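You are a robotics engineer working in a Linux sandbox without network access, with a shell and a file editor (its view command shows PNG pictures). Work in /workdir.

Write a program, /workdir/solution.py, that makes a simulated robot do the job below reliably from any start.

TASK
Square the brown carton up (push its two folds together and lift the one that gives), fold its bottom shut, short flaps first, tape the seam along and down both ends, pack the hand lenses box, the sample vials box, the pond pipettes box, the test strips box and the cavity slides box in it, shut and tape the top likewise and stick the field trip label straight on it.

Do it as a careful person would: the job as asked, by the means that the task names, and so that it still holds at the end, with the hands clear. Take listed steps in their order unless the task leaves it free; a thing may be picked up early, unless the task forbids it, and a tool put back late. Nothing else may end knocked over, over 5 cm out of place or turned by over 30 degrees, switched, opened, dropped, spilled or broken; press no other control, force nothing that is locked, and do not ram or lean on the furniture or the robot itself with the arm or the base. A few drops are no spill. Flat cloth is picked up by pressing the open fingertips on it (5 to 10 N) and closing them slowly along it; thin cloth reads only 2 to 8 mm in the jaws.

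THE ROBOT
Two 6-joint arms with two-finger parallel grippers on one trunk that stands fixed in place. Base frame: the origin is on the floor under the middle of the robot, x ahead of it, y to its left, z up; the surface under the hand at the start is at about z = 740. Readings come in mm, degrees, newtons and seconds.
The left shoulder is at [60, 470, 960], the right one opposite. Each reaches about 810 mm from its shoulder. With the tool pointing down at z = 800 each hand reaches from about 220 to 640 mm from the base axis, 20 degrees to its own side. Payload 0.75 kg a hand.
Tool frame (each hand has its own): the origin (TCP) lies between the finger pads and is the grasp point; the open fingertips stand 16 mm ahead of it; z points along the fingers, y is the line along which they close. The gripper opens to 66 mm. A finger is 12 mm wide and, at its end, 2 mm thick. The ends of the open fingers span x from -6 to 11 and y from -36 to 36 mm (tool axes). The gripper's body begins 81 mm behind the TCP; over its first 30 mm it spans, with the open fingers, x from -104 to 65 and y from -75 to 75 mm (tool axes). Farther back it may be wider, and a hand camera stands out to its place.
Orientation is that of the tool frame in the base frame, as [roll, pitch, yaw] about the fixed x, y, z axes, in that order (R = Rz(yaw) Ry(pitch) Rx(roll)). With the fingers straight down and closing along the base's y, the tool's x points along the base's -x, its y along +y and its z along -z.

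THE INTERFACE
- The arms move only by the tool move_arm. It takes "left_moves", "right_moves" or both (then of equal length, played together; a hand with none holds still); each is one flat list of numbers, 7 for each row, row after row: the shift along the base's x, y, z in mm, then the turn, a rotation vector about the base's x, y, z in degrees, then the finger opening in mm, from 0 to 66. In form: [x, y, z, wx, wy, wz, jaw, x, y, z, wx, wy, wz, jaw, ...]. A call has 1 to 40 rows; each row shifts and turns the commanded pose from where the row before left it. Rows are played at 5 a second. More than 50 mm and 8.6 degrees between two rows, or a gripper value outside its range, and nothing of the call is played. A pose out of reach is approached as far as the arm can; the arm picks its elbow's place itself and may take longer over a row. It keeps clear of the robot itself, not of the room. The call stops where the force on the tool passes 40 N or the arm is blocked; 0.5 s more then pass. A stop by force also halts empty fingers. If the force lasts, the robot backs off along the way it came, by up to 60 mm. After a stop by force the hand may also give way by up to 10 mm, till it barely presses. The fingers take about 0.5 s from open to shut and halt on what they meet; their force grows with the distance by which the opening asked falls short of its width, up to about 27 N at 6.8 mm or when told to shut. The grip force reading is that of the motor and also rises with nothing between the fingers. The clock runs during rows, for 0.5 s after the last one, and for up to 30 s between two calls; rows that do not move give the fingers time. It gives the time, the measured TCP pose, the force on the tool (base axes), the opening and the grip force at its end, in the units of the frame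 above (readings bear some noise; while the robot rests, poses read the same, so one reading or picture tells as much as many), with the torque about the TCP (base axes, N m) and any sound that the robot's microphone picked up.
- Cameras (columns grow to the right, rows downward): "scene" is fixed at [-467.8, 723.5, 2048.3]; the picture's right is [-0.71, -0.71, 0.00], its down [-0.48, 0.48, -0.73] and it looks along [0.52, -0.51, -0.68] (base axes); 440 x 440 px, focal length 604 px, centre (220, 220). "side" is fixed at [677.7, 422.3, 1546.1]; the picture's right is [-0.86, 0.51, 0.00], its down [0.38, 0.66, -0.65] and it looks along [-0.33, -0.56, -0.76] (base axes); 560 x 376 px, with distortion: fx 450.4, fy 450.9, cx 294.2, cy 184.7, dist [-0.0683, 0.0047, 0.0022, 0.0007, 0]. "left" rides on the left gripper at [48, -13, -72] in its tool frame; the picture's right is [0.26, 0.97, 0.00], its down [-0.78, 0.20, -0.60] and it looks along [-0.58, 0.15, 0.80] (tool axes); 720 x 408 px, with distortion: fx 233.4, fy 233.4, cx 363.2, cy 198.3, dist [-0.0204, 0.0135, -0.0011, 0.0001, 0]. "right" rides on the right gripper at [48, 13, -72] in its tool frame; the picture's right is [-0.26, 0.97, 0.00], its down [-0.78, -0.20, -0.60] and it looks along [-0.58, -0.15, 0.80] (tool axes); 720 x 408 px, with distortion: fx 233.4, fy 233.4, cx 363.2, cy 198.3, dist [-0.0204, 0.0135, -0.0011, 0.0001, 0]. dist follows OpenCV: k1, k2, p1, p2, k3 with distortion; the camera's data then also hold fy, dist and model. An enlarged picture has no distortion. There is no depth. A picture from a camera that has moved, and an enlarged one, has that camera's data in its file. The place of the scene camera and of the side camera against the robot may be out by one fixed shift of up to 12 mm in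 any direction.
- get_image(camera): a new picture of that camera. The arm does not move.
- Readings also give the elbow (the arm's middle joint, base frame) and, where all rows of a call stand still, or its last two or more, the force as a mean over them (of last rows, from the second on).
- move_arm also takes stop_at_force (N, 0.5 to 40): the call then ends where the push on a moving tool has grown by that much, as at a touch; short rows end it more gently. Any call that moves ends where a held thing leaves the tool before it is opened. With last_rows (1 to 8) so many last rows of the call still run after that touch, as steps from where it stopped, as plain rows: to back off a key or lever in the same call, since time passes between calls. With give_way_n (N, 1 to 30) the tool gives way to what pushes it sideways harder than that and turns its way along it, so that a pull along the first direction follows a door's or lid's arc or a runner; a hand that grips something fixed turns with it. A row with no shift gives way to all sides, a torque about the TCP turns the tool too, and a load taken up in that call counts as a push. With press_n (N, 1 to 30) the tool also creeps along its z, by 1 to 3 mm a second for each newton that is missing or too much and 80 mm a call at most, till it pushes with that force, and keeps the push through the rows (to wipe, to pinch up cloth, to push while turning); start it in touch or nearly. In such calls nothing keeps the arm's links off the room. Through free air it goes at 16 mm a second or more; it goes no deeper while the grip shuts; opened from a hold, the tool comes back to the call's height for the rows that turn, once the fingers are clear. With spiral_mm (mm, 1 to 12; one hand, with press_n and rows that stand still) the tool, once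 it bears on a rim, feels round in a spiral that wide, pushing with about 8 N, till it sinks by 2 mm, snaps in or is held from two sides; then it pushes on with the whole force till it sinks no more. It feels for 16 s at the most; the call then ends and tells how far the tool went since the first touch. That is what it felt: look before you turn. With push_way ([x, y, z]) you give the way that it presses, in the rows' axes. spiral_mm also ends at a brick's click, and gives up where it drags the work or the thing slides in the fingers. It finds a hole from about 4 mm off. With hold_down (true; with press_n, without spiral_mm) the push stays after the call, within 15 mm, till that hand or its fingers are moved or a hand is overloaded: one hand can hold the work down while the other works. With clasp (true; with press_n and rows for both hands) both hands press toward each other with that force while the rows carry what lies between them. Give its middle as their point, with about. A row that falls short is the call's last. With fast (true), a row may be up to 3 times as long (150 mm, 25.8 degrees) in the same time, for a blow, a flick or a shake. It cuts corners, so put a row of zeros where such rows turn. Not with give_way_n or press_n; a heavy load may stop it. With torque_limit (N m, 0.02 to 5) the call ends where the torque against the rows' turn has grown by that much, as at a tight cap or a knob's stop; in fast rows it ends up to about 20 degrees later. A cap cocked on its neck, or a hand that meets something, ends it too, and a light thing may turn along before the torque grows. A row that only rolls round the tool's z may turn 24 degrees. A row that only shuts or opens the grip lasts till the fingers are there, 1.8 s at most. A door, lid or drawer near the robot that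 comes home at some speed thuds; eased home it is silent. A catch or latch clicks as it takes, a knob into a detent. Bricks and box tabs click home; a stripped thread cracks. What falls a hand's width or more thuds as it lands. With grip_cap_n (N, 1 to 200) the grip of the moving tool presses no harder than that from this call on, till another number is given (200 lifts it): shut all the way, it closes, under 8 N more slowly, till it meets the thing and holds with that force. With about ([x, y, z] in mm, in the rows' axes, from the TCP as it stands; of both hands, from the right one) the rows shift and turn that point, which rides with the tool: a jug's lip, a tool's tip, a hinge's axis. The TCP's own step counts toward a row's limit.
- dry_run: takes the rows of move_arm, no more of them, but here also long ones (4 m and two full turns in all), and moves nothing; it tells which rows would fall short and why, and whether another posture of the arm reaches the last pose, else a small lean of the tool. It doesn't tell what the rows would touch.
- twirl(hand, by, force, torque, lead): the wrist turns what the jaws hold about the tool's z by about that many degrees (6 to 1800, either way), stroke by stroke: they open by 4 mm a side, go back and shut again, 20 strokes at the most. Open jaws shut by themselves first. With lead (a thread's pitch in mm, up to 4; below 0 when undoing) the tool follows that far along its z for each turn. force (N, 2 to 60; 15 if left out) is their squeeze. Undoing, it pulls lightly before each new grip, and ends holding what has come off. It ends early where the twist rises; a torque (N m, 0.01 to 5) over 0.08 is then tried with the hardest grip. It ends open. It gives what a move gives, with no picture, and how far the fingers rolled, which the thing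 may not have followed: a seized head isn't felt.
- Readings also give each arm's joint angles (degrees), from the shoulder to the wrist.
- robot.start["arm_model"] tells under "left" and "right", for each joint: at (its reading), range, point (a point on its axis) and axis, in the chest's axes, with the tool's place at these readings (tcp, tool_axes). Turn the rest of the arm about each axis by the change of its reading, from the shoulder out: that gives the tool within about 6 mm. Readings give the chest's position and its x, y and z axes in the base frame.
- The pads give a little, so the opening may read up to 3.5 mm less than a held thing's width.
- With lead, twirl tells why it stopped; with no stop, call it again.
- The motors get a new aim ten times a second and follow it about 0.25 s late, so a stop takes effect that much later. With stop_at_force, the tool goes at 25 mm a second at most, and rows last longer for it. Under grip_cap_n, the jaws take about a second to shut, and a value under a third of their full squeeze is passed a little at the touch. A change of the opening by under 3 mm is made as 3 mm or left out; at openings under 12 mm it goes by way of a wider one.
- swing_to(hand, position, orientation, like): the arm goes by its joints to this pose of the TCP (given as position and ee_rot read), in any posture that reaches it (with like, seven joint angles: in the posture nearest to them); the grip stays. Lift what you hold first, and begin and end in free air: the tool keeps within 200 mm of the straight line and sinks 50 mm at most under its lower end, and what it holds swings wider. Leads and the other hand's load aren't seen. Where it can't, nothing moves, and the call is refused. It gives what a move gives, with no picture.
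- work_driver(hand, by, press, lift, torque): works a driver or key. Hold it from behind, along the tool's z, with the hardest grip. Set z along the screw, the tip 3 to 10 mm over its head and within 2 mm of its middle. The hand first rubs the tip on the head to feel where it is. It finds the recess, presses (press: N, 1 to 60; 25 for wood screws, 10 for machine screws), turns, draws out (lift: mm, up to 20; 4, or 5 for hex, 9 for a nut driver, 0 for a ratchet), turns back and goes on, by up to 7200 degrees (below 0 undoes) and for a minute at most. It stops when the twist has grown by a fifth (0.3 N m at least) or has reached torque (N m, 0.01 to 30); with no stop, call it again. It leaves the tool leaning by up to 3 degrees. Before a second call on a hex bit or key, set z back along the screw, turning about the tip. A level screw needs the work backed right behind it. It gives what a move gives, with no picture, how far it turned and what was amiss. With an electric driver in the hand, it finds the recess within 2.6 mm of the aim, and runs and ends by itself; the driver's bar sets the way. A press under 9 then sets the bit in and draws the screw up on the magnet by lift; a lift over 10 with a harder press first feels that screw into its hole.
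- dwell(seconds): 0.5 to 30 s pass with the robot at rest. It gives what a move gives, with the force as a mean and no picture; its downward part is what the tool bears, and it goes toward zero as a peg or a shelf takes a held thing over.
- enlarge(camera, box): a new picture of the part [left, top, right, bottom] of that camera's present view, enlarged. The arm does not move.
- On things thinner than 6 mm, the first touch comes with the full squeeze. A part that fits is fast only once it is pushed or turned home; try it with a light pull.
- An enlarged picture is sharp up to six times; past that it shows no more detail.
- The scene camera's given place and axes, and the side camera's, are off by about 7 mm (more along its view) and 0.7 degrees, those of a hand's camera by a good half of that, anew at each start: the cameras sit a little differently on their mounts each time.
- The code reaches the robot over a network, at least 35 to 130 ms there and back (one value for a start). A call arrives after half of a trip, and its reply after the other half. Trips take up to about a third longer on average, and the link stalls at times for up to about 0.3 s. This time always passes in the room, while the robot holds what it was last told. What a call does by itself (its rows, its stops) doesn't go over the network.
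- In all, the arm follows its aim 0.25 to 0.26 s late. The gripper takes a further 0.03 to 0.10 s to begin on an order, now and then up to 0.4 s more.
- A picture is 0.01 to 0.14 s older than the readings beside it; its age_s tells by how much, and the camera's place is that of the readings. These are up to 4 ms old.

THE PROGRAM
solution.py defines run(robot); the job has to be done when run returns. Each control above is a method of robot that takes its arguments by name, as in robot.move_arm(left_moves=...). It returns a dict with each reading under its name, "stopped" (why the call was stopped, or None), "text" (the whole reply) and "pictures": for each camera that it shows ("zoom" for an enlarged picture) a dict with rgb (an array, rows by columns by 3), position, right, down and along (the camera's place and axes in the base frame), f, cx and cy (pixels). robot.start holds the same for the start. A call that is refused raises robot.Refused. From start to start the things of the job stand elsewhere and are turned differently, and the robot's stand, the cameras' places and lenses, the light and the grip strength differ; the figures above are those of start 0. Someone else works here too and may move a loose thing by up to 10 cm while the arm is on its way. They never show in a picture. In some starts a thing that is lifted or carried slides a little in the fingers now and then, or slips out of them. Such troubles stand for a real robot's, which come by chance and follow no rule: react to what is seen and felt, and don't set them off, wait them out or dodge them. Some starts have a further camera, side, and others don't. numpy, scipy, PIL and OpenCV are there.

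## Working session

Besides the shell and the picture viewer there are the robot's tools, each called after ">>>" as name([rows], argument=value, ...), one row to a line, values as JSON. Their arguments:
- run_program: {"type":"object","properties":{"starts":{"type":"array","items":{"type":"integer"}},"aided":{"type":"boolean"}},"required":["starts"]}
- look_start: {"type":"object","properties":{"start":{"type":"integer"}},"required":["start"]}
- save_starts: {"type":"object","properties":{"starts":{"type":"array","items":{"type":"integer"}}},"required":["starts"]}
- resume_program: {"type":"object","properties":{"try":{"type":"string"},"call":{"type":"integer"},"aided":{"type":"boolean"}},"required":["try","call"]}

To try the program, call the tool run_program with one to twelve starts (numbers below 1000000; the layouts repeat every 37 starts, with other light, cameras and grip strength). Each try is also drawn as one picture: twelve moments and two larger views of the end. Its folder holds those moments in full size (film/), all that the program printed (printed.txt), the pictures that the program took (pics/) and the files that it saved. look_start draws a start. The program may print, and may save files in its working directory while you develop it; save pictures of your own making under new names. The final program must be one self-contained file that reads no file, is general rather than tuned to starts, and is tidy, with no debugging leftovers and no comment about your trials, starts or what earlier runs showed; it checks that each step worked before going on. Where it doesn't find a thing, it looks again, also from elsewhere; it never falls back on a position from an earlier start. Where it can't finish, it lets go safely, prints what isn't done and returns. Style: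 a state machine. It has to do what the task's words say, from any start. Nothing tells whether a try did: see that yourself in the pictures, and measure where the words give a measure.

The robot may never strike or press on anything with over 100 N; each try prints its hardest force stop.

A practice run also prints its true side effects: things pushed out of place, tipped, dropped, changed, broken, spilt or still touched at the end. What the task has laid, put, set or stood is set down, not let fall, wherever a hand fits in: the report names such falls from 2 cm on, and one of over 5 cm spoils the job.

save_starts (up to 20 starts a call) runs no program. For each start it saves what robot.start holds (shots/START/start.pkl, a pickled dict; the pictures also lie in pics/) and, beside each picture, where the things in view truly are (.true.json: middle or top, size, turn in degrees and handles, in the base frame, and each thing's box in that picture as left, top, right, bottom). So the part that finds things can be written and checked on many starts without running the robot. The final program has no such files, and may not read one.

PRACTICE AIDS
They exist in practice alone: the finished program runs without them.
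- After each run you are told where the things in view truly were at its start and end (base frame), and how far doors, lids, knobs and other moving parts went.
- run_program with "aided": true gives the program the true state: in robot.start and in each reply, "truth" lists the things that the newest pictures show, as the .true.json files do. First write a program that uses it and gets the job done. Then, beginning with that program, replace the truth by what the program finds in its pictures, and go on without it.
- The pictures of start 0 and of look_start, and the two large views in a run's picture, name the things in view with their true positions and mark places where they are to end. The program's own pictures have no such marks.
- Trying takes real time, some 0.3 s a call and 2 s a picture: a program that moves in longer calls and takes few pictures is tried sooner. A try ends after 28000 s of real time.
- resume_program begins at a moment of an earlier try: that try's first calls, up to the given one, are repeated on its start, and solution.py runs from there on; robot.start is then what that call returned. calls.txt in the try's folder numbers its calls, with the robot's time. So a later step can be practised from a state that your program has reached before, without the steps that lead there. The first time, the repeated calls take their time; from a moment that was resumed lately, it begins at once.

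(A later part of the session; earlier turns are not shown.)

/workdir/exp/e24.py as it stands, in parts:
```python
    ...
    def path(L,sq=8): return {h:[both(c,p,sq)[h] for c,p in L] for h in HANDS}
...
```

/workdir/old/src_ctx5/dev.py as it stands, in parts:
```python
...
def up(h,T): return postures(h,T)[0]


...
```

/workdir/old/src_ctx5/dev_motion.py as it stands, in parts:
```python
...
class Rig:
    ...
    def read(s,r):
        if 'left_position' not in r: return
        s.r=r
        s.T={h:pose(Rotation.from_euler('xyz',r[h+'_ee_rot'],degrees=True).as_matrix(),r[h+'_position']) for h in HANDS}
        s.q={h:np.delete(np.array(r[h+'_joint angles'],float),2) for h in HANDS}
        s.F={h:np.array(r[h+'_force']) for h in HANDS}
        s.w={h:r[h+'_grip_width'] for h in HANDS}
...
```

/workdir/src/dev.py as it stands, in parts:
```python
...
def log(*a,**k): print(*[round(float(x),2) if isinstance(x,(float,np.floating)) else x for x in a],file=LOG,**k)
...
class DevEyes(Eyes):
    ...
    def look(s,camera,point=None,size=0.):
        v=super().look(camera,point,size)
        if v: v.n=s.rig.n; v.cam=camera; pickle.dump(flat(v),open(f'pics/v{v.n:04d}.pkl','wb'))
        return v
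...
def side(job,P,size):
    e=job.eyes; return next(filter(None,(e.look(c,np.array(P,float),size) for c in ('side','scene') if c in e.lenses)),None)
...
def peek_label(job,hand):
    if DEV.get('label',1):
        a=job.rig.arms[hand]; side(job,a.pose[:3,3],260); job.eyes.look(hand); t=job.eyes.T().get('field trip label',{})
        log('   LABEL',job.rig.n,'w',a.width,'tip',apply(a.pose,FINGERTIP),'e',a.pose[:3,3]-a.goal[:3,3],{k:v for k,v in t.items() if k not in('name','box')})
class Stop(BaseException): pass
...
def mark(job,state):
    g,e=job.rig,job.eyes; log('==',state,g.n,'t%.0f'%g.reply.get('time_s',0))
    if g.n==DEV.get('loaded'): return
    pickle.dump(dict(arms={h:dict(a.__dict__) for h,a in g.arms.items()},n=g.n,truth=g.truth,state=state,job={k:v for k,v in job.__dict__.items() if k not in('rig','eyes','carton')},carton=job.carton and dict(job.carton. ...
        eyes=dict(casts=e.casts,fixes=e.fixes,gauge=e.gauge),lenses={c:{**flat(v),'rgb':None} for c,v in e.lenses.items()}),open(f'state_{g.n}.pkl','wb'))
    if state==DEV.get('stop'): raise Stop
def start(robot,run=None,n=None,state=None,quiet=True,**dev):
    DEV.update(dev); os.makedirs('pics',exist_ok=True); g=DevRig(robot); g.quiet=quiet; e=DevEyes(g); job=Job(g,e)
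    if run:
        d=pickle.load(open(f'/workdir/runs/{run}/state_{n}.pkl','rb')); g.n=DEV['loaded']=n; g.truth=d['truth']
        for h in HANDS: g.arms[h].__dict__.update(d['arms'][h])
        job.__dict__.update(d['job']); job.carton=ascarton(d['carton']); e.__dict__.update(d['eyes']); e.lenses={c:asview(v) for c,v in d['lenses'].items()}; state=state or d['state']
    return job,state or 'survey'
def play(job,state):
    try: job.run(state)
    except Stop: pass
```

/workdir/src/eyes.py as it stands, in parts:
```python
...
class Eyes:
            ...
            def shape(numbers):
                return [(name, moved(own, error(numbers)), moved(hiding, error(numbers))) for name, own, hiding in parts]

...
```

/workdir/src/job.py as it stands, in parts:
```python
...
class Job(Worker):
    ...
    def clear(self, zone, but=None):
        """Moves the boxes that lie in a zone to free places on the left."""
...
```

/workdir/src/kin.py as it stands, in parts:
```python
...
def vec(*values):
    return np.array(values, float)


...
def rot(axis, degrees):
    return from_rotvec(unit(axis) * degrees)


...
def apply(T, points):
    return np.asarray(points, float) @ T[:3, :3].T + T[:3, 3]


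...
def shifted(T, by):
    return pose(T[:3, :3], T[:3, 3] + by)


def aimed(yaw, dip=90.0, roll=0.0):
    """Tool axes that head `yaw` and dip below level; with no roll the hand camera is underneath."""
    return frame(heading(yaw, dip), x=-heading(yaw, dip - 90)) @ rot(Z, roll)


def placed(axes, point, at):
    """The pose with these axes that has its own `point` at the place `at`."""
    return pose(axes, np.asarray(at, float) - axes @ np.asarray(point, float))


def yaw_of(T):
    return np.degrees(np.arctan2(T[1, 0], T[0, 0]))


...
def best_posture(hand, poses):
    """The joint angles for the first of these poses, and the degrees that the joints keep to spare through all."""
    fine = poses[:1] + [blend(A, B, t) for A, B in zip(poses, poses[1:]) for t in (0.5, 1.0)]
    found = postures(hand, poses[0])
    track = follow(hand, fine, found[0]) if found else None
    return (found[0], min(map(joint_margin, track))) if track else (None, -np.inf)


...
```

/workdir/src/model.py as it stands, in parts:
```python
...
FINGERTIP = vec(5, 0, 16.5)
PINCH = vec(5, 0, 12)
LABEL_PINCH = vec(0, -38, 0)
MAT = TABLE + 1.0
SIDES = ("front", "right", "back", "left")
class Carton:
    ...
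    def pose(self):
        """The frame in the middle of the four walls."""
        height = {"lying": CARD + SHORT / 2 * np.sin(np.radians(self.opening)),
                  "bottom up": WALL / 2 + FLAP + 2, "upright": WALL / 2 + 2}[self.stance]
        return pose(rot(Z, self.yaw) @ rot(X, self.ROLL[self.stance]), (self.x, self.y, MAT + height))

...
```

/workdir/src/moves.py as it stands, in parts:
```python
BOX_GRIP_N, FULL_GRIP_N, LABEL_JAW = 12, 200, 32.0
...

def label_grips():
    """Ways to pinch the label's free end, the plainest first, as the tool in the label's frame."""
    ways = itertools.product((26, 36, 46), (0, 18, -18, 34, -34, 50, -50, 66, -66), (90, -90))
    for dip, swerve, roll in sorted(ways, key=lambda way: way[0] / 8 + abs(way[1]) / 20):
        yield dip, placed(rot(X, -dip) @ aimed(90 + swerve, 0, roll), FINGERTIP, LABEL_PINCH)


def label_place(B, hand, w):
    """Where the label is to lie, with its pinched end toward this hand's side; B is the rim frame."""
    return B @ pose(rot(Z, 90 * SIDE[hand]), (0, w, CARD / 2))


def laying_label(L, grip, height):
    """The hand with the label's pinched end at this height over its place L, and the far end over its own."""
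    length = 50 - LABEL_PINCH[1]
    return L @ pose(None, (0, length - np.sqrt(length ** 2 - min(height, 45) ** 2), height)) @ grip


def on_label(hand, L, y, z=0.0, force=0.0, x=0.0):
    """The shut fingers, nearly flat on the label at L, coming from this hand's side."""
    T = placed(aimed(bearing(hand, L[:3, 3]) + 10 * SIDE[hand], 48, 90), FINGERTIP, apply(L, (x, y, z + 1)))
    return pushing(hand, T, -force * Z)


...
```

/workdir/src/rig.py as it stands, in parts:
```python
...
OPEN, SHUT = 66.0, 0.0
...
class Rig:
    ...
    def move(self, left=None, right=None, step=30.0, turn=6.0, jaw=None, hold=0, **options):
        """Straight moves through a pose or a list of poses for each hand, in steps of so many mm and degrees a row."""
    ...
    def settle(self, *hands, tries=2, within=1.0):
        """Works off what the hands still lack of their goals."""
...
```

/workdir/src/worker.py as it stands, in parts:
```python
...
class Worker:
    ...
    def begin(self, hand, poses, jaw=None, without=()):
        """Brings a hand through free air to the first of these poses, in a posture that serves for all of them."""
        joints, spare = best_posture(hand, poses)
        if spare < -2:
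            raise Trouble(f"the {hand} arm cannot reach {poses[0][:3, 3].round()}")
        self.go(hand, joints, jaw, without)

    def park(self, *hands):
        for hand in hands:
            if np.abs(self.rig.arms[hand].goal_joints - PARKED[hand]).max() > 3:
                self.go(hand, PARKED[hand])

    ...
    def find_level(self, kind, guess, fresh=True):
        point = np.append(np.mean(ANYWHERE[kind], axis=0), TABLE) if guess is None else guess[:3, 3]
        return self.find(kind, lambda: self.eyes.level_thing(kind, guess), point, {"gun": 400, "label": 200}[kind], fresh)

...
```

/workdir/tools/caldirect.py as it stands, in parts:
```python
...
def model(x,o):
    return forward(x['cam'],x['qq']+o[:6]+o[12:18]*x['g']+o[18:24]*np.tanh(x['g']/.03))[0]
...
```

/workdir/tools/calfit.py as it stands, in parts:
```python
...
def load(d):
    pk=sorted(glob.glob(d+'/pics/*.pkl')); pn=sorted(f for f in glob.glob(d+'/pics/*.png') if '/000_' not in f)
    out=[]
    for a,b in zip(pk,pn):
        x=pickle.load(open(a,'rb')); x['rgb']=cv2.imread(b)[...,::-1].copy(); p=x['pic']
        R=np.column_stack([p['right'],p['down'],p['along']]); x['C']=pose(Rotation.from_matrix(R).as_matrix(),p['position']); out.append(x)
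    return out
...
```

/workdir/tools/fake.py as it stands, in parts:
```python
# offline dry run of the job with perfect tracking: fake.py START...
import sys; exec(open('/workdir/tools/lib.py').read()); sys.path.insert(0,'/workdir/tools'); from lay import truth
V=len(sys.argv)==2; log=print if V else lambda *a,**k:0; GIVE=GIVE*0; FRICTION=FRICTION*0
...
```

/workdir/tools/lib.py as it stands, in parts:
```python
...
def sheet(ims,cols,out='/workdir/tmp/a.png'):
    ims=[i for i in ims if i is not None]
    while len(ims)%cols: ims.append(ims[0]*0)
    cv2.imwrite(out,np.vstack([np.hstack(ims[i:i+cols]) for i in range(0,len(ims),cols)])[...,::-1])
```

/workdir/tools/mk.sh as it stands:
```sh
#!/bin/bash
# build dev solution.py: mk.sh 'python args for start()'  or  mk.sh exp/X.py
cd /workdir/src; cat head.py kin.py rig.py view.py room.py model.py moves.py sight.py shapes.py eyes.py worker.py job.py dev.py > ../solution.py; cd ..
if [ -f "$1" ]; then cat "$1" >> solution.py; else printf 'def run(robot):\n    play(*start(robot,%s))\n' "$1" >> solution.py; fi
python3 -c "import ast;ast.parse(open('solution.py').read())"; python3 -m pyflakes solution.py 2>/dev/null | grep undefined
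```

>>> run_program(starts=[8], aided=true)

```text
start 8: the program crashed; ended at 72 s after 61 calls; force stops 0; side effects: pond label is still touched; picture: runs/091_start8/film.png
truly, at the start (base frame, mm): brown carton middle [390.0, -133.0, 743.0], turned -90.0 degrees; hand lenses box middle [283.0, 62.0, 756.0], turned -134.0 degrees; brown carton inside top [350.0, -133.0, 815.0], turned -90.0 degrees; sample vials box middle [438.0, 75.0, 757.0], turned 179.0 degrees; pond pipettes box middle [421.0, 240.0, 754.0], turned -88.0 degrees; test strips box middle [286.0, 250.0, 753.0], turned -109.0 degrees; cavity slides box middle [590.0, 115.0, 751.0], turned 120.0 degrees; field trip label middle [598.0, -108.0, 815.0], turned -90.0 degrees; brown carton back wall middle [390.0, -273.0, 752.0], turned to 178.0 degrees (shut 90.0, open 0.0); brown carton back top flap middle [471.0, -273.0, 752.0], turned to 0.0 degrees (shut 90.0, open 0.0); brown carton front top flap middle [471.0, -133.0, 743.0], turned to 0.0 degrees (shut 90.0, open 0.0); brown carton left wall middle [390.0, -98.0, 750.0], turned to 2.0 degrees (shut 90.0, open 0.0); brown carton back bottom flap middle [309.0, -273.0, 752.0], turned to 0.0 degrees (shut 90.0, open 0.0); brown carton left top flap middle [467.0, -98.0, 750.0], turned to 0.0 degrees (shut 90.0, open 0.0); brown carton front bottom flap middle [309.0, -133.0, 743.0], turned to 0.0 degrees (shut 90.0, open 0.0); brown carton left bottom flap middle [313.0, -98.0, 750.0], turned to 0.0 degrees (shut 90.0, open 0.0)
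truly, at the end (base frame, mm): brown carton middle [390.0, -133.0, 743.0], turned -90.0 degrees; hand lenses box middle [283.0, 62.0, 756.0], turned -134.0 degrees; brown carton inside top [350.0, -133.0, 815.0], turned -90.0 degrees; sample vials box middle [438.0, 75.0, 757.0], turned 179.0 degrees; pond pipettes box middle [421.0, 240.0, 754.0], turned -88.0 degrees; test strips box middle [286.0, 250.0, 753.0], turned -109.0 degrees; cavity slides box middle [590.0, 115.0, 751.0], turned 120.0 degrees; field trip label middle [572.0, -111.0, 880.0], turned -92.0 degrees; label feeder middle [631.0, -108.0, 777.0], turned -90.0 degrees; brown carton left top flap middle [467.0, -98.0, 750.0], turned to 0.0 degrees (shut 90.0, open 0.0); brown carton front top flap middle [471.0, -133.0, 743.0], turned to 0.0 degrees (shut 90.0, open 0.0); brown carton left wall middle [390.0, -98.0, 750.0], turned to 2.0 degrees (shut 90.0, open 0.0); brown carton back top flap middle [471.0, -273.0, 752.0], turned to 0.0 degrees (shut 90.0, open 0.0); brown carton back wall middle [390.0, -273.0, 752.0], turned to 178.0 degrees (shut 90.0, open 0.0); brown carton left bottom flap middle [313.0, -98.0, 750.0], turned to 0.0 degrees (shut 90.0, open 0.0); brown carton front bottom flap middle [309.0, -133.0, 743.0], turned to 0.0 degrees (shut 90.0, open 0.0)
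truly, parts that move: brown carton back wall turns from 90 (shut) to 0 (open) degrees: 178 at the start, 178 to 178 on the way, 178 at the end; brown carton back top flap turns from 90 (shut) to 0 (open) degrees: 0 at the start, 0 to 0 on the way, 0 at the end; brown carton front top flap turns from 90 (shut) to 0 (open) degrees: 0 at the start, 0 to 0 on the way, 0 at the end; brown carton left wall turns from 90 (shut) to 0 (open) degrees: 2 at the start, 2 to 2 on the way, 2 at the end; brown carton back bottom flap turns from 90 (shut) to 0 (open) degrees: 0 at the start, 0 to 0 on the way, 0 at the end; brown carton left top flap turns from 90 (shut) to 0 (open) degrees: 0 at the start, 0 to 0 on the way, 0 at the end; brown carton front bottom flap turns from 90 (shut) to 0 (open) degrees: 0 at the start, 0 to 0 on the way, 0 at the end; brown carton left bottom flap turns from 90 (shut) to 0 (open) degrees: 0 at the start, 0 to 0 on the way, 0 at the end
Traceback (most recent call last):
  File "solution.py", line 2287, in run
    job.fetch_label(); mark(job,'label_held')
                       ~~~~^^^^^^^^^^^^^^^^^^
  File "solution.py", line 2266, in mark
    pickle.dump(dict(arms={h:dict(a.__dict__) for h,a in g.arms.items()},n=g.n,truth=g.truth,state=state,job={k:v for k,v in job.__dict__.items() if k not in('rig','eyes','carton')},carton=job.carton and dict(job.carton.__dict__),
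    ~~~~~~~~~~~^^^^^^^^^^^^^^^^^^^^^^^^^^^^^^^^^^^^^^^^^^^^^^^^^^^^^^^^^^^^^^^^^^^^^^^^^^^^^^^^^^^^^^^^^^^^^^^^^^^^^^^^^^^^^^^^^^^^^^^^^^^^^^^^^^^^^^^^^^^^^^^^^^^^^^^^^^^^^^^^^^^^^^^^^^^^^^^^^^^^^^^^^^^^^^^^^^^^^^^^^^^^^^^^^^^^^^^
AttributeError: Can't get local object 'run.<locals>.<lambda>'
```

```bash
cd /workdir && cat > tools/vs.py <<'E'
# vs.py RUN cols size n1 n2 ... (or a-b): sheet of saved views
import sys; exec(open('/workdir/tools/lib.py').read())
run,cols,size=sys.argv[1],int(sys.argv[2]),int(sys.argv[3]); ns=[]
for a in sys.argv[4:]: ns+=list(range(int(a.split('-')[0]),int(a.split('-')[-1])+1))
ims=[]
for n in ns:
    f=f'/workdir/runs/{run}/pics/v{n:04d}.pkl'
    if not os.path.exists(f): continue
    im=pickle.load(open(f,'rb'))['rgb']; h,w=im.shape[:2]
    if w>1.5*h and not os.environ.get('FULL'): im=im[:,(w-h)//2:(w+h)//2]
    k=size/max(im.shape[:2]); im=cv2.resize(im,None,fx=k,fy=k,interpolation=cv2.INTER_AREA); o=np.zeros((size,size,3),'uint8'); o[:im.shape[0],:im.shape[1]]=im[:size,:size]
    cv2.putText(o,str(n),(4,16),0,.55,(255,255,0),2); ims.append(o)
sheet(ims,cols)
E
cat runs/091_start8/log.txt | cut -c1-260; python3 tools/vs.py 091_start8 3 400 51-61
```

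```text
== survey 0 t0
   cal 2182 0.18 0.94
   C #32 LRLRLR 2299 0.97 d0.3 ly [ 391.6 -203.5  -89.9    2. ] [0 0 0 0] | err [ 1.6 -0.5  0.1  0. ] [0 0 0 0] 
   hand lenses  #32 LRLRLR 577 0.97 d0.5 [ 283.8   60.2  756.  -133.8] | err [ 0.8 -1.8  0.   0.2] 
   sample vials #32 LRLRLR 617 0.96 d0.5 [438.5  73.2 757.  178.9] | err [ 0.5 -1.8  0.  -0.1] 
   pond pipette #32 LRLRLR 400 0.72 d0.4 [429.8 238.9 754.   92.6] | err [ 8.8 -1.1  0.   0.6] 
   test strips  #32 LRLRLR 426 0.92 d0.5 [ 285.5  248.5  753.  -108.9] | err [-0.5 -1.5  0.   0.1] 
   cavity slide #32 LRLRLR 618 0.93 d0.7 [592.2 115.6 751.  120. ] | err [ 2.2  0.6  0.  -0. ] 
   red tape gun #32 LRLRLR 651 0.65 d0.6 [ 438.9 -520.5  769.    10.4] | err [-0.1 -1.5  0.   0.4] 
   field trip l #32 LRLRLR 639 0.56 d0.5 [ 597.8 -108.6  817.9  -89.7] | err [-0.2 -0.6  2.9  0.3] 
   mat [ 400.8 -203.9   -0.   740. ] 2237 0.78 [0.2 0.3 0.1 0.2]
   gauge -0.19 [ 1.1 -0.8  0. ]
   fixed scene [  3.5   6.2   5.4   7.6 -22.2   2.9] 950 0.89 [2.2 2.7 0.9 2.9 1.8 2.9]
   fixed side [  0.5  -5.2   2.7 -13.7  -2.9  -3.7] 1129 0.87 [1.7 2.8 1.2 3.2 1.7 2.6]
== clear_site 38 t0
grip [[-8.3 -0.  -5.6]
 [-3.9  7.2  5.8]
 [ 4.   6.9 -6. ]]
   field trip l #42 LRscsi 179 0.75 d1.0 [ 598.4 -107.9  816.3  -89.7] | err [-0.8  1.7  1.3  0.5] 
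   label plan right 0 [-5.6  5.8 -6. ]
   field trip l #47 LRscsi 136 0.57 d0.9 [ 598.7 -107.4  817.3  -90. ] | err [-0.6  2.2  2.3  0.2] 
   LABEL 55 w 31.9 tip [ 562.  -107.4  816.2] e [ 1.3  0.1 -1.1] {'centre': array([ 599.2, -109.6,  815. ]), 'size': [64.0, 100.0, 0.0], 'yaw': np.float64(-90.18507825750666), 'tilt': 0, 'foot_top_z': [814.0, 816.0]}
   LABEL 58 w 0.0 tip [ 567.8 -104.7  833.2] e [ 6.9  2.6 15.4] {'centre': array([ 605.2, -110.6,  827. ]), 'size': [64.0, 100.0, 0.0], 'yaw': np.float64(-93.18507825750666), 'tilt': 1, 'foot_top_z': [815.0, 839.0]}
   LABEL 61 w 0.0 tip [ 549.9 -107.5  913.2] e [-0.8  0.  -4. ] {'centre': array([ 573.2, -112.5,  880. ]), 'size': [64.0, 100.0, 0.0], 'yaw': np.float64(-92.18507825750666), 'tilt': 53, 'foot_top_z': [840.0, 921.0]}
== label_held 61 t0
```

View /workdir/tmp/a.png

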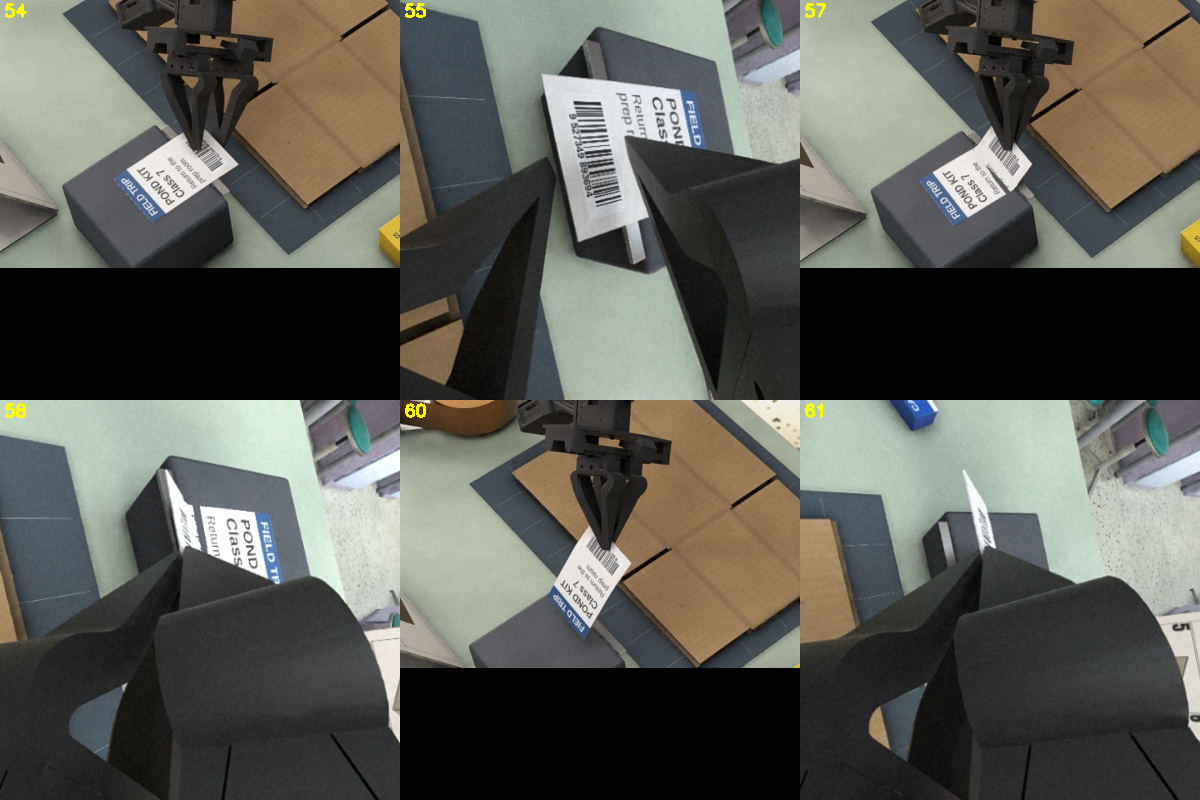

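```bash
cd /workdir && python3 - <<'E'
p='src/model.py'; s=open(p).read()
s=s.replace("LABEL_PINCH = vec(0, -38, 0)\n","LABEL_BEND, LABEL_PINCH = vec(0, -17, 0), vec(0, -37, 0)\n")
open(p,'w').write(s)
p='src/moves.py'; s=open(p).read()
a=s.index('def label_grips'); b=s.index('def label_place')
s=s[:a]+'''def label_grips():
    """Ways to pinch the label's free end, the plainest first: the tool in its frame, round that end and with it bent up."""
    ways = itertools.product((30, 38, 46, 54, 62), (0, 15, -15, 30, -30, 45, -45), (90, -90))
    for dip, swerve, roll in sorted(ways, key=lambda way: way[0] / 8 + abs(way[1]) / 15):
        axes = rot(X, -dip) @ aimed(90 + swerve, 0, roll)
        yield placed(axes, FINGERTIP, LABEL_PINCH), placed(axes, FINGERTIP, LABEL_BEND + rot(X, -dip) @ (LABEL_PINCH - LABEL_BEND))


'''+s[b:]
a=s.index('def laying_label'); b=s.index('def on_label')
s=s[:a]+'''def laying_label(L, grip, height):
    """The hand with the label's bend at this height over its place L, and the far end over its own."""
    length = 50 - LABEL_BEND[1]
    return L @ pose(None, (0, length - np.sqrt(length ** 2 - min(height, 50) ** 2), height)) @ grip


'''+s[b:]
open(p,'w').write(s)
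E
cat > exp/l1.py <<'E'
def run(robot):
    job,state=start(robot,stop='clear_site'); play(job,state); DEV['stop']=None
    rig=job.rig; c=job.carton; S=int(os.getcwd().split('start')[-1]); dip={8:46,21:62,18:38}[S]
    hand='right'; B=pose(rot(Z,-90),(c.x,c.y,747)); L=label_place(pose(rot(Z,c.yaw),(c.x,c.y,747)),hand,0)
    def dipof(g): return round(np.degrees(np.arccos(abs(g[2,1]))))
    grab,grip=next((a,g) for a,g in label_grips() if dipof(g)==dip and min(best_posture(hand,[job.label@g@pose(None,-45*Z),job.label@g])[1],best_posture(hand,[laying_label(L,g,h) for h in (110,0)])[1])>4)
    log('grip',grip[:3,2]*10,'L',L[:3,3],yaw_of(L))
    job.begin(hand,[job.label@grab@pose(None,-45*Z),job.label@grab],LABEL_JAW)
    job.label=job.find_level('label',job.label); pick=job.label@grab
    rig.move(**{hand:[pick@pose(None,-20*Z),pick]},step=8,hold=1); rig.settle(hand); peek_label(job,hand)
    pick=job.label@grip
    rig.move(**{hand:pick},jaw={hand:14},step=4,hold=1); peek_label(job,hand)
    rig.grip(hand,SHUT,grip_cap_n=FULL_GRIP_N); peek_label(job,hand)
    rig.move(**{hand:[laying_label(job.label,grip,h) for h in (15,30,45,70,110)]},step=8); peek_label(job,hand)
    job.begin(hand,[laying_label(L,grip,h) for h in (110,0)]); peek_label(job,hand); mark(job,'label_held')
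    for h in (60,45,30,15,2):
        rig.move(**{hand:laying_label(L,grip,h)},step=4,hold=1); log('h',h); peek_label(job,hand)
    mark(job,'label_laid')
    rig.grip(hand,12); peek_label(job,hand)
    away=laying_label(L,grip,2)
    rig.move(**{hand:shifted(away,-15*L[:3,1])},step=3,hold=1); peek_label(job,hand)
    rig.move(**{hand:shifted(away,-40*L[:3,1]+40*Z)},step=6,hold=1); peek_label(job,hand)
    rig.grip(hand,0)
    job.begin(hand,[on_label(hand,L,0,z) for z in (60,10)]); rig.move(**{hand:on_label(hand,L,0,10)}); rig.move(**{hand:on_label(hand,L,0,force=6)},step=4,hold=1); peek_label(job,hand)
    rig.move(**{hand:[on_label(hand,L,y,force=6) for y in (40,-44)]},step=6,hold=1); peek_label(job,hand)
    rig.move(**{hand:[on_label(hand,L,-44,z) for z in (5,60)]}); peek_label(job,hand)
    job.park(hand)
E
python3 - <<'E'
p='/workdir/src/dev.py'; s=open(p).read()
s=s.replace("{k:v for k,v in t.items() if k not in('name','box')})","*([t['centre'],'yaw %.0f'%t['yaw'],'tilt',t['tilt'],t['foot_top_z']] if t else []),*job.rig.sounds); job.rig.sounds.clear()")
s=s.replace("side(job,a.pose[:3,3],260); job.eyes.look(hand); t=","side(job,apply(a.pose,(0,0,40)),230); t=")
open(p,'w').write(s)
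E
tools/mk.sh exp/l1.py
```

```text
(no output)
```

>>> run_program(starts=[8,21], aided=true)

```text
start 8: the program crashed; ended at 109 s after 78 calls; force stops 1, the hardest at 40 N; side effects: pond label is still touched; pond label does not stay where it was left; picture: runs/092_start8/film.png
truly, at the start (base frame, mm): brown carton middle [390.0, -133.0, 743.0], turned -90.0 degrees; hand lenses box middle [283.0, 62.0, 756.0], turned -134.0 degrees; brown carton inside top [350.0, -133.0, 815.0], turned -90.0 degrees; sample vials box middle [438.0, 75.0, 757.0], turned 179.0 degrees; pond pipettes box middle [421.0, 240.0, 754.0], turned -88.0 degrees; test strips box middle [286.0, 250.0, 753.0], turned -109.0 degrees; cavity slides box middle [590.0, 115.0, 751.0], turned 120.0 degrees; field trip label middle [598.0, -108.0, 815.0], turned -90.0 degrees; brown carton back wall middle [390.0, -273.0, 752.0], turned to 178.0 degrees (shut 90.0, open 0.0); brown carton back top flap middle [471.0, -273.0, 752.0], turned to 0.0 degrees (shut 90.0, open 0.0); brown carton front top flap middle [471.0, -133.0, 743.0], turned to 0.0 degrees (shut 90.0, open 0.0); brown carton left wall middle [390.0, -98.0, 750.0], turned to 2.0 degrees (shut 90.0, open 0.0); brown carton back bottom flap middle [309.0, -273.0, 752.0], turned to 0.0 degrees (shut 90.0, open 0.0); brown carton left top flap middle [467.0, -98.0, 750.0], turned to 0.0 degrees (shut 90.0, open 0.0); brown carton front bottom flap middle [309.0, -133.0, 743.0], turned to 0.0 degrees (shut 90.0, open 0.0); brown carton left bottom flap middle [313.0, -98.0, 750.0], turned to 0.0 degrees (shut 90.0, open 0.0)
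truly, at the end (base frame, mm): brown carton middle [408.0, -184.0, 743.0], turned -37.0 degrees; hand lenses box middle [283.0, 62.0, 756.0], turned -134.0 degrees; brown carton inside top [384.0, -216.0, 815.0], turned -37.0 degrees; sample vials box middle [438.0, 75.0, 757.0], turned 179.0 degrees; pond pipettes box middle [421.0, 240.0, 754.0], turned -88.0 degrees; test strips box middle [286.0, 250.0, 753.0], turned -109.0 degrees; cavity slides box middle [590.0, 115.0, 751.0], turned 120.0 degrees; field trip label middle [421.0, -195.0, 772.0], turned 116.0 degrees; brown carton left wall middle [380.0, -163.0, 750.0], turned to 2.0 degrees (shut 90.0, open 0.0); brown carton front bottom flap middle [359.0, -249.0, 744.0], turned to 1.2 degrees (shut 90.0, open 0.0); brown carton left bottom flap middle [333.0, -225.0, 750.0], turned to -1.1 degrees (shut 90.0, open 0.0); brown carton front top flap middle [456.0, -119.0, 744.0], turned to 0.7 degrees (shut 90.0, open 0.0); brown carton left top flap middle [426.0, -101.0, 750.0], turned to -0.6 degrees (shut 90.0, open 0.0); brown carton back wall middle [520.0, -268.0, 752.0], turned to 178.0 degrees (shut 90.0, open 0.0); brown carton back bottom flap middle [471.0, -333.0, 753.0], turned to -1.0 degrees (shut 90.0, open 0.0); brown carton back top flap middle [568.0, -203.0, 752.0], turned to -0.2 degrees (shut 90.0, open 0.0)
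truly, parts that move: brown carton back wall turns from 90 (shut) to 0 (open) degrees: 178 at the start, 177.8 to 178 on the way, 178 at the end; brown carton back top flap turns from 90 (shut) to 0 (open) degrees: 0 at the start, -0.9 to 0 on the way, -0.2 at the end; brown carton front top flap turns from 90 (shut) to 0 (open) degrees: 0 at the start, 0 to 1.5 on the way, 0.7 at the end; brown carton left wall turns from 90 (shut) to 0 (open) degrees: 2 at the start, 2 to 2.2 on the way, 2 at the end; brown carton back bottom flap turns from 90 (shut) to 0 (open) degrees: 0 at the start, -1 to 0 on the way, -1 at the end; brown carton left top flap turns from 90 (shut) to 0 (open) degrees: 0 at the start, -1 to 0 on the way, -0.6 at the end; brown carton front bottom flap turns from 90 (shut) to 0 (open) degrees: 0 at the start, 0 to 1.2 on the way, 1.2 at the end; brown carton left bottom flap turns from 90 (shut) to 0 (open) degrees: 0 at the start, -1.1 to 0 on the way, -1.1 at the end
Traceback (most recent call last):
  File "solution.py", line 2304, in run
    rig.move(**{hand:[on_label(hand,L,y,force=6) for y in (40,-44)]},step=6,hold=1); peek_label(job,hand)
    ~~~~~~~~^^^^^^^^^^^^^^^^^^^^^^^^^^^^^^^^^^^^^^^^^^^^^^^^^^^^^^^^^^^^^^^^^^^^^^^
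  File "solution.py", line 335, in move
    self.drive({hand: track[1:] for hand, track in tracks.items()}, hold, **options)
    ~~~~~~~~~~^^^^^^^^^^^^^^^^^^^^^^^^^^^^^^^^^^^^^^^^^^^^^^^^^^^^^^^^^^^^^^^^^^^^^^
  File "solution.py", line 313, in drive
    self.play(sent, **options)
    ~~~~~~~~~^^^^^^^^^^^^^^^^^
  File "solution.py", line 300, in play
    raise Trouble(f"a move fell short: {why}")
<run_path>.Trouble: a move fell short: stopped in row 3 (right hand): the force on the tool passed its limit at 40 N (the readings are from after the stop); the commanded pose is now the measured one

start 21: the program crashed; ended at 72 s after 51 calls; force stops 0; side effects: pond label is still touched; picture: runs/092_start21/film.png
truly, at the start (base frame, mm): brown carton middle [363.0, -167.0, 743.0], turned -118.0 degrees; hand lenses box middle [294.0, 125.0, 756.0], turned 173.0 degrees; brown carton inside top [328.0, -148.0, 815.0], turned -118.0 degrees; sample vials box middle [587.0, 192.0, 757.0], turned 113.0 degrees; pond pipettes box middle [318.0, 249.0, 754.0], turned -74.0 degrees; test strips box middle [502.0, 106.0, 753.0], turned -4.0 degrees; cavity slides box middle [415.0, 109.0, 751.0], turned -78.0 degrees; field trip label middle [611.0, -61.0, 815.0], turned -94.0 degrees; brown carton left bottom flap middle [311.0, -100.0, 750.0], turned to 0.0 degrees (shut 90.0, open 0.0); brown carton left wall middle [379.0, -136.0, 750.0], turned to 2.0 degrees (shut 90.0, open 0.0); brown carton front bottom flap middle [291.0, -129.0, 743.0], turned to 0.0 degrees (shut 90.0, open 0.0); brown carton left top flap middle [448.0, -172.0, 750.0], turned to 0.0 degrees (shut 90.0, open 0.0); brown carton front top flap middle [435.0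, -205.0, 743.0], turned to 0.0 degrees (shut 90.0, open 0.0); brown carton back bottom flap middle [226.0, -253.0, 752.0], turned to 0.0 degrees (shut 90.0, open 0.0); brown carton back wall middle [298.0, -291.0, 752.0], turned to 178.0 degrees (shut 90.0, open 0.0); brown carton right bottom flap middle [213.0, -285.0, 746.0], turned to -0.0 degrees (shut 90.0, open 0.0)
truly, at the end (base frame, mm): brown carton middle [363.0, -167.0, 743.0], turned -118.0 degrees; hand lenses box middle [294.0, 125.0, 756.0], turned 173.0 degrees; brown carton inside top [328.0, -148.0, 815.0], turned -118.0 degrees; sample vials box middle [587.0, 192.0, 757.0], turned 113.0 degrees; pond pipettes box middle [318.0, 249.0, 754.0], turned -74.0 degrees; test strips box middle [502.0, 106.0, 753.0], turned -4.0 degrees; cavity slides box middle [415.0, 109.0, 751.0], turned -78.0 degrees; field trip label middle [619.0, -62.0, 830.0], turned -94.0 degrees; label feeder middle [644.0, -63.0, 777.0], turned -94.0 degrees; brown carton left top flap middle [448.0, -172.0, 750.0], turned to 0.0 degrees (shut 90.0, open 0.0); brown carton front top flap middle [435.0, -205.0, 743.0], turned to 0.0 degrees (shut 90.0, open 0.0); brown carton left wall middle [379.0, -136.0, 750.0], turned to 2.0 degrees (shut 90.0, open 0.0); brown carton left bottom flap middle [311.0, -100.0, 750.0], turned to 0.0 degrees (shut 90.0, open 0.0); brown carton front bottom flap middle [291.0, -129.0, 743.0], turned to 0.0 degrees (shut 90.0, open 0.0); brown carton back top flap middle [370.0, -328.0, 752.0], turned to 0.0 degrees (shut 90.0, open 0.0); carton leaflet middle [719.0, -392.0, 873.0], turned -94.0 degrees
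truly, parts that move: brown carton left bottom flap turns from 90 (shut) to 0 (open) degrees: 0 at the start, 0 to 0 on the way, 0 at the end; brown carton left wall turns from 90 (shut) to 0 (open) degrees: 2 at the start, 2 to 2 on the way, 2 at the end; brown carton front bottom flap turns from 90 (shut) to 0 (open) degrees: 0 at the start, 0 to 0 on the way, 0 at the end; brown carton left top flap turns from 90 (shut) to 0 (open) degrees: 0 at the start, 0 to 0 on the way, 0 at the end; brown carton front top flap turns from 90 (shut) to 0 (open) degrees: 0 at the start, 0 to 0 on the way, 0 at the end; brown carton back bottom flap turns from 90 (shut) to 0 (open) degrees: 0 at the start, 0 to 0 on the way, 0 at the end; brown carton back wall turns from 90 (shut) to 0 (open) degrees: 178 at the start, 178 to 178 on the way, 178 at the end; brown carton right bottom flap turns from 90 (shut) to 0 (open) degrees: -0 at the start, -0 to -0 on the way, -0 at the end
Traceback (most recent call last):
  File "solution.py", line 2293, in run
    rig.move(**{hand:[laying_label(job.label,grip,h) for h in (15,30,45,70,110)]},step=8); peek_label(job,hand)
    ~~~~~~~~^^^^^^^^^^^^^^^^^^^^^^^^^^^^^^^^^^^^^^^^^^^^^^^^^^^^^^^^^^^^^^^^^^^^^^^^^^^^^
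  File "solution.py", line 332, in move
    raise Trouble(f"the {hand} arm cannot reach {to[hand][:3, 3].round()}")
<run_path>.Trouble: the right arm cannot reach [593. -61. 891.]
```

```bash
cd /workdir && for s in 8 21; do cut -c1-200 runs/092_start$s/log.txt | tail -n +2; done; python3 tools/vs.py 092_start8 4 300 49-80
```

```text
   cal 2277 0.19 0.93
   C #32 LRLRLR 2305 0.97 d0.3 ly [ 391.1 -204.1  -89.8    2. ] [0 0 0 0] | err [ 1.1 -1.1  0.2  0. ] [0 0 0 0] 
   hand lenses  #32 LRLRLR 579 0.97 d0.5 [ 282.9   60.1  756.  -134. ] | err [-0.1 -1.9  0.   0. ] 
   sample vials #32 LRLRLR 616 0.96 d0.5 [437.8  73.2 757.  179. ] | err [-0.2 -1.8  0.  -0. ] 
   pond pipette #32 LRLRLR 394 0.71 d0.4 [429.1 239.1 754.   92.5] | err [ 8.1 -0.9  0.   0.5] 
   test strips  #32 LRLRLR 424 0.93 d0.5 [ 284.5  248.7  753.  -109. ] | err [-1.5 -1.3  0.  -0. ] 
   cavity slide #32 LRLRLR 624 0.94 d0.7 [591.6 115.6 751.  119.8] | err [ 1.6  0.6  0.  -0.2] 
   red tape gun #32 LRLRLR 654 0.65 d0.6 [ 438.4 -520.7  769.    10.5] | err [-0.6 -1.7  0.   0.5] 
   field trip l #32 LRLRLR 635 0.56 d0.5 [ 597.3 -108.7  818.3  -89.6] | err [-0.7 -0.7  3.3  0.4] 
   mat [ 400.6 -204.8    0.1  740.1] 2261 0.81 [0.2 0.3 0.1 0.2]
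   gauge -0.17 [ 0.4 -0.9  0. ]
   fixed scene [  2.5   6.6   4.    7.6 -20.6   3.7] 976 0.92 [2.1 2.8 0.9 2.9 1.8 2.8]
   fixed side [ -0.8  -5.1   2.8 -14.2  -2.7  -6.6] 1171 0.89 [1.7 2.9 1.2 3.2 1.7 2.6]
== clear_site 38 t0
grip [ 0.   6.9 -7.2] L [ 391.1 -204.1  749. ] 0.15
   field trip l #43 LRscsi 176 0.73 d0.9 [ 598.5 -109.6  818.7  -89.7] | err [-0.1  0.   3.7  0.4] 
   LABEL 47 w 31.9 tip [ 562.6 -109.7  817.6] e [ 1.   0.  -1.1] [ 598.6 -109.6  815. ] yaw -90 tilt 0 [814.0, 816.0]
   LABEL 49 w 14.0 tip [ 567.3 -111.7  827.1] e [-0.2 -1.9 -5.9] [ 599.6 -109.6  822. ] yaw -90 tilt 0 [815.0, 829.0]
   LABEL 51 w 0.0 tip [ 570.8 -111.7  832.8] e [ 3.2 -1.9 -0.4] [ 603.6 -109.6  828. ] yaw -90 tilt 3 [815.0, 842.0]
   LABEL 53 w 0.0 tip [ 589.7 -110.2  936.2] e [-0.2 -0.5 -6.9] [ 609.6 -108.6  905. ] yaw -89 tilt 53 [866.0, 945.0]
   LABEL 56 w 0.0 tip [ 391.8 -212.1  872.1] e [ 0.7  0.5 -1.3] [ 388.3 -192.   843. ] yaw 1 tilt 53 [803.0, 882.0]
== label_held 56 t0
h 60
   LABEL 58 w 0.0 tip [ 389.7 -212.5  820.8] e [-1.4  0.1 -2.6] [ 385.3 -191.   792. ] yaw 1 tilt 51 [753.0, 830.0]
h 45
   LABEL 60 w 0.0 tip [ 390.4 -217.   806.2] e [-0.7  0.6 -2.2] [ 385.3 -189.   784. ] yaw 1 tilt 38 [753.0, 816.0]
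h 30
   LABEL 62 w 0.0 tip [ 390.2 -227.1  790.3] e [-0.9  0.8 -3.1] [ 385.3 -196.   777. ] yaw 1 tilt 26 [753.0, 800.0]
h 15
   LABEL 64 w 0.0 tip [ 388.7 -232.6  775. ] e [-2.3  0.6 -3.4] [ 384.3 -199.   769. ] yaw 1 tilt 7 [753.0, 785.0]
h 2
   LABEL 66 w 0.0 tip [ 390.  -233.7  768.3] e [-1.1  1.1  2.8] [ 385.3 -200.   765. ] yaw 1 tilt 1 [753.0, 778.0]
== label_laid 66 t0
   LABEL 68 w 12.0 tip [ 389.8 -235.9  762.6] e [-1.4 -0.9 -2.7] [ 385.3 -203.   761. ] yaw 1 tilt 0 [754.0, 767.0]
   LABEL 70 w 11.8 tip [ 387.4 -248.   761.1] e [-3.7  1.9 -4.2] [ 382.3 -215.   760. ] yaw 1 tilt 9 [754.0, 766.0]
   LABEL 72 w 12.0 tip [ 389.7 -275.3  803.3] e [-1.5 -0.3 -2.1] [ 379.1 -253.9  781. ] yaw 11 tilt 62 [754.0, 808.0]
   LABEL 77 w 3.1 tip [ 399.  -200.7  762.3] e [11.   5.7 17.2] [ 410.3 -205.   774. ] yaw 114 tilt 117 [752.0, 795.0]
78 t109 r p[ 398.5 -208.   779.7] e[14.4 53.7 22.1] F[-0.  2.  7.] w1.1 stopped in row 3 (right hand): the force on the tool passed its limit at 40 N (the readings are from after the stop); the comman
   cal 3510 0.18 0.94
   C #32 LRLRLR 1788 0.91 d0.3 ly [ 329.4 -227.5 -117.4    2. ] [0 0 0 0] | err [-1.1  1.2  0.4  0. ] [0 0 0 0] 
   hand lenses  #32 LRLRLR 457 0.98 d0.6 [293.5 127.8 756.  173.8] | err [-0.5  2.8  0.   0.8] 
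   sample vials #32 LRLRLR 555 0.90 d0.7 [584.8 195.7 757.  113. ] | err [-2.2  3.7  0.   0. ] 
   pond pipette #32 LRLRLR 397 0.91 d0.4 [316.5 251.7 754.  -74.3] | err [-1.5  2.7  0.  -0.3] 
   test strips  #32 LRLRLR 434 0.87 d0.7 [502.3 109.  753.   -4.5] | err [ 0.3  3.   0.  -0.5] 
   cavity slide #32 LRLRLR 378 0.61 d0.7 [421.3 114.4 751.  103.2] | err [6.3 5.4 0.  1.2] 
   red tape gun #32 LRLRLR 878 0.92 d0.6 [ 425.7 -520.   769.    16. ] | err [0.7 2.  0.  1. ] 
   field trip l #32 LRLRLR 642 0.58 d0.6 [610.2 -57.7 812.7 -93.6] | err [-0.8  3.3 -2.3  0.4] 
   mat [ 348.3 -202.1    0.2  739.7] 2018 0.81 [0.3 0.3 0.1 0.2]
   gauge 0.08 [0.6 3.1 0. ]
   fixed scene [-3.8  2.4 -9.2 -0.1 -5.4  6.5] 621 0.79 [1.7 2.4 1.1 1.7 0.9 2.3]
   fixed side [-0.3 -3.4 -2.   2.3 -5.8  1.5] 1119 0.89 [1.5 1.8 1.1 1.5 0.8 1.5]
== clear_site 38 t0
grip [ 0.   4.7 -8.8] L [ 329.4 -227.5  749. ] -27.39
   field trip l #43 LRscsi 122 0.51 d0.9 [609.7 -57.4 813.5 -93.6] | err [-1.8  0.1 -1.5  0.4] 
   LABEL 47 w 31.8 tip [574.6 -54.2 813.1] e [ 1.9  0.9 -0.4] [611.5 -57.5 815. ] yaw -94 tilt 0 [814.0, 816.0]
   LABEL 49 w 14.1 tip [583.1 -55.9 829.4] e [-0.2 -0.1 -1.7] [615.5 -57.5 827. ] yaw -94 tilt 0 [815.0, 839.0]
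   LABEL 51 w 0.0 tip [584.6 -56.4 831.1] e [ 1.3 -0.6 -0. ] [619.5 -58.5 830. ] yaw -94 tilt 0 [815.0, 845.0]
```

View /workdir/tmp/a.png

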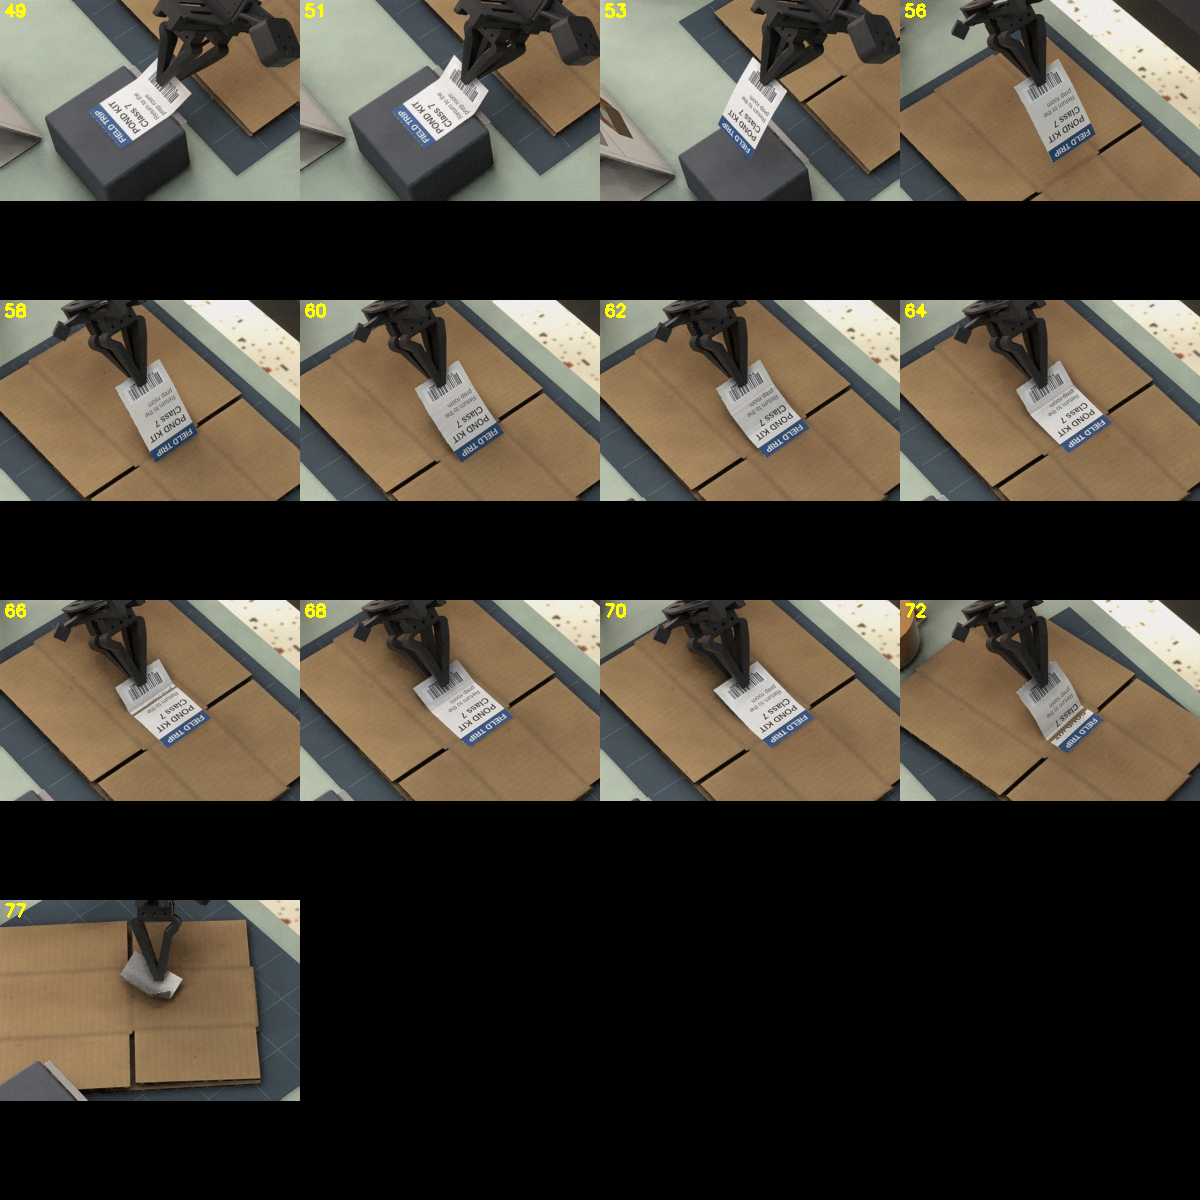

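```bash
cd /workdir
python3 - <<'E'
p='/workdir/exp/l1.py'; s=open(p).read()
s=s.replace("L=label_place(pose(rot(Z,c.yaw),(c.x,c.y,747)),hand,0)","L=label_place(pose(rot(Z,c.yaw),(c.x,c.y,751))@pose(None,-85*X),hand,0)")
s=s.replace("for h in (15,30,45,70,110)]","for h in (15,30,45,60)]+[laying_label(job.label,grip,80)@pose(None,-20*Z)]")
a=s.index("    for h in (60,45,30,15,2)")
s=s[:a]+'''    rig.move(**{hand:[laying_label(L,grip,h) for h in (60,45,30,15,3)]},step=4,hold=1); peek_label(job,hand)
    mark(job,'label_laid'); other='left'; rig.quiet=False
    def dab(h,y,f=8):
        rig.move(**{h:[on_label(h,L,y,z) for z in (10,)]},step=15); rig.move(**{h:on_label(h,L,y,force=f)},step=4,hold=2)
    job.begin(other,[on_label(other,L,33,z) for z in (40,0)],SHUT)
    dab(other,33); rig.move(**{other:on_label(other,L,33,10)},step=6); dab(other,0); peek_label(job,hand); mark(job,'label_pinned')
    rig.grip(hand,12); peek_label(job,hand)
    away=laying_label(L,grip,0)
    for d in (8,16,24,36):
        rig.move(**{hand:shifted(away,-d*L[:3,1])},step=3,hold=1); peek_label(job,hand)
    rig.move(**{hand:shifted(away,-50*L[:3,1]+40*Z)},step=6,hold=1); peek_label(job,hand)
    rig.move(**{other:[on_label(other,L,0,z) for z in (0,10,50)]},step=10); peek_label(job,hand)
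    rig.grip(hand,0)
    job.begin(hand,[on_label(hand,L,-35,z) for z in (60,10)]); dab(hand,-35); peek_label(job,hand)
    rig.move(**{hand:[on_label(hand,L,-35,z) for z in (5,60)]}); peek_label(job,hand)
    rig.quiet=True; job.park(hand,other)
'''
open(p,'w').write(s)
p='/workdir/tools/vs.py'; s=open(p).read()
s=s.replace("k=size/max(im.shape[:2]); im=cv2.resize(im,None,fx=k,fy=k,interpolation=cv2.INTER_AREA); o=np.zeros((size,size,3),'uint8'); o[:im.shape[0],:im.shape[1]]=im[:size,:size]","H=size*2//3; k=min(size/im.shape[1],H/im.shape[0]); im=cv2.resize(im,None,fx=k,fy=k,interpolation=cv2.INTER_AREA)[:H,:size]; o=np.zeros((H,size,3),'uint8'); o[:im.shape[0],:im.shape[1]]=im")
s=s.replace("    if w>1.5*h and not os.environ.get('FULL'): im=im[:,(w-h)//2:(w+h)//2]\n","")
open(p,'w').write(s)
E
tools/mk.sh exp/l1.py
```

```text
(no output)
```

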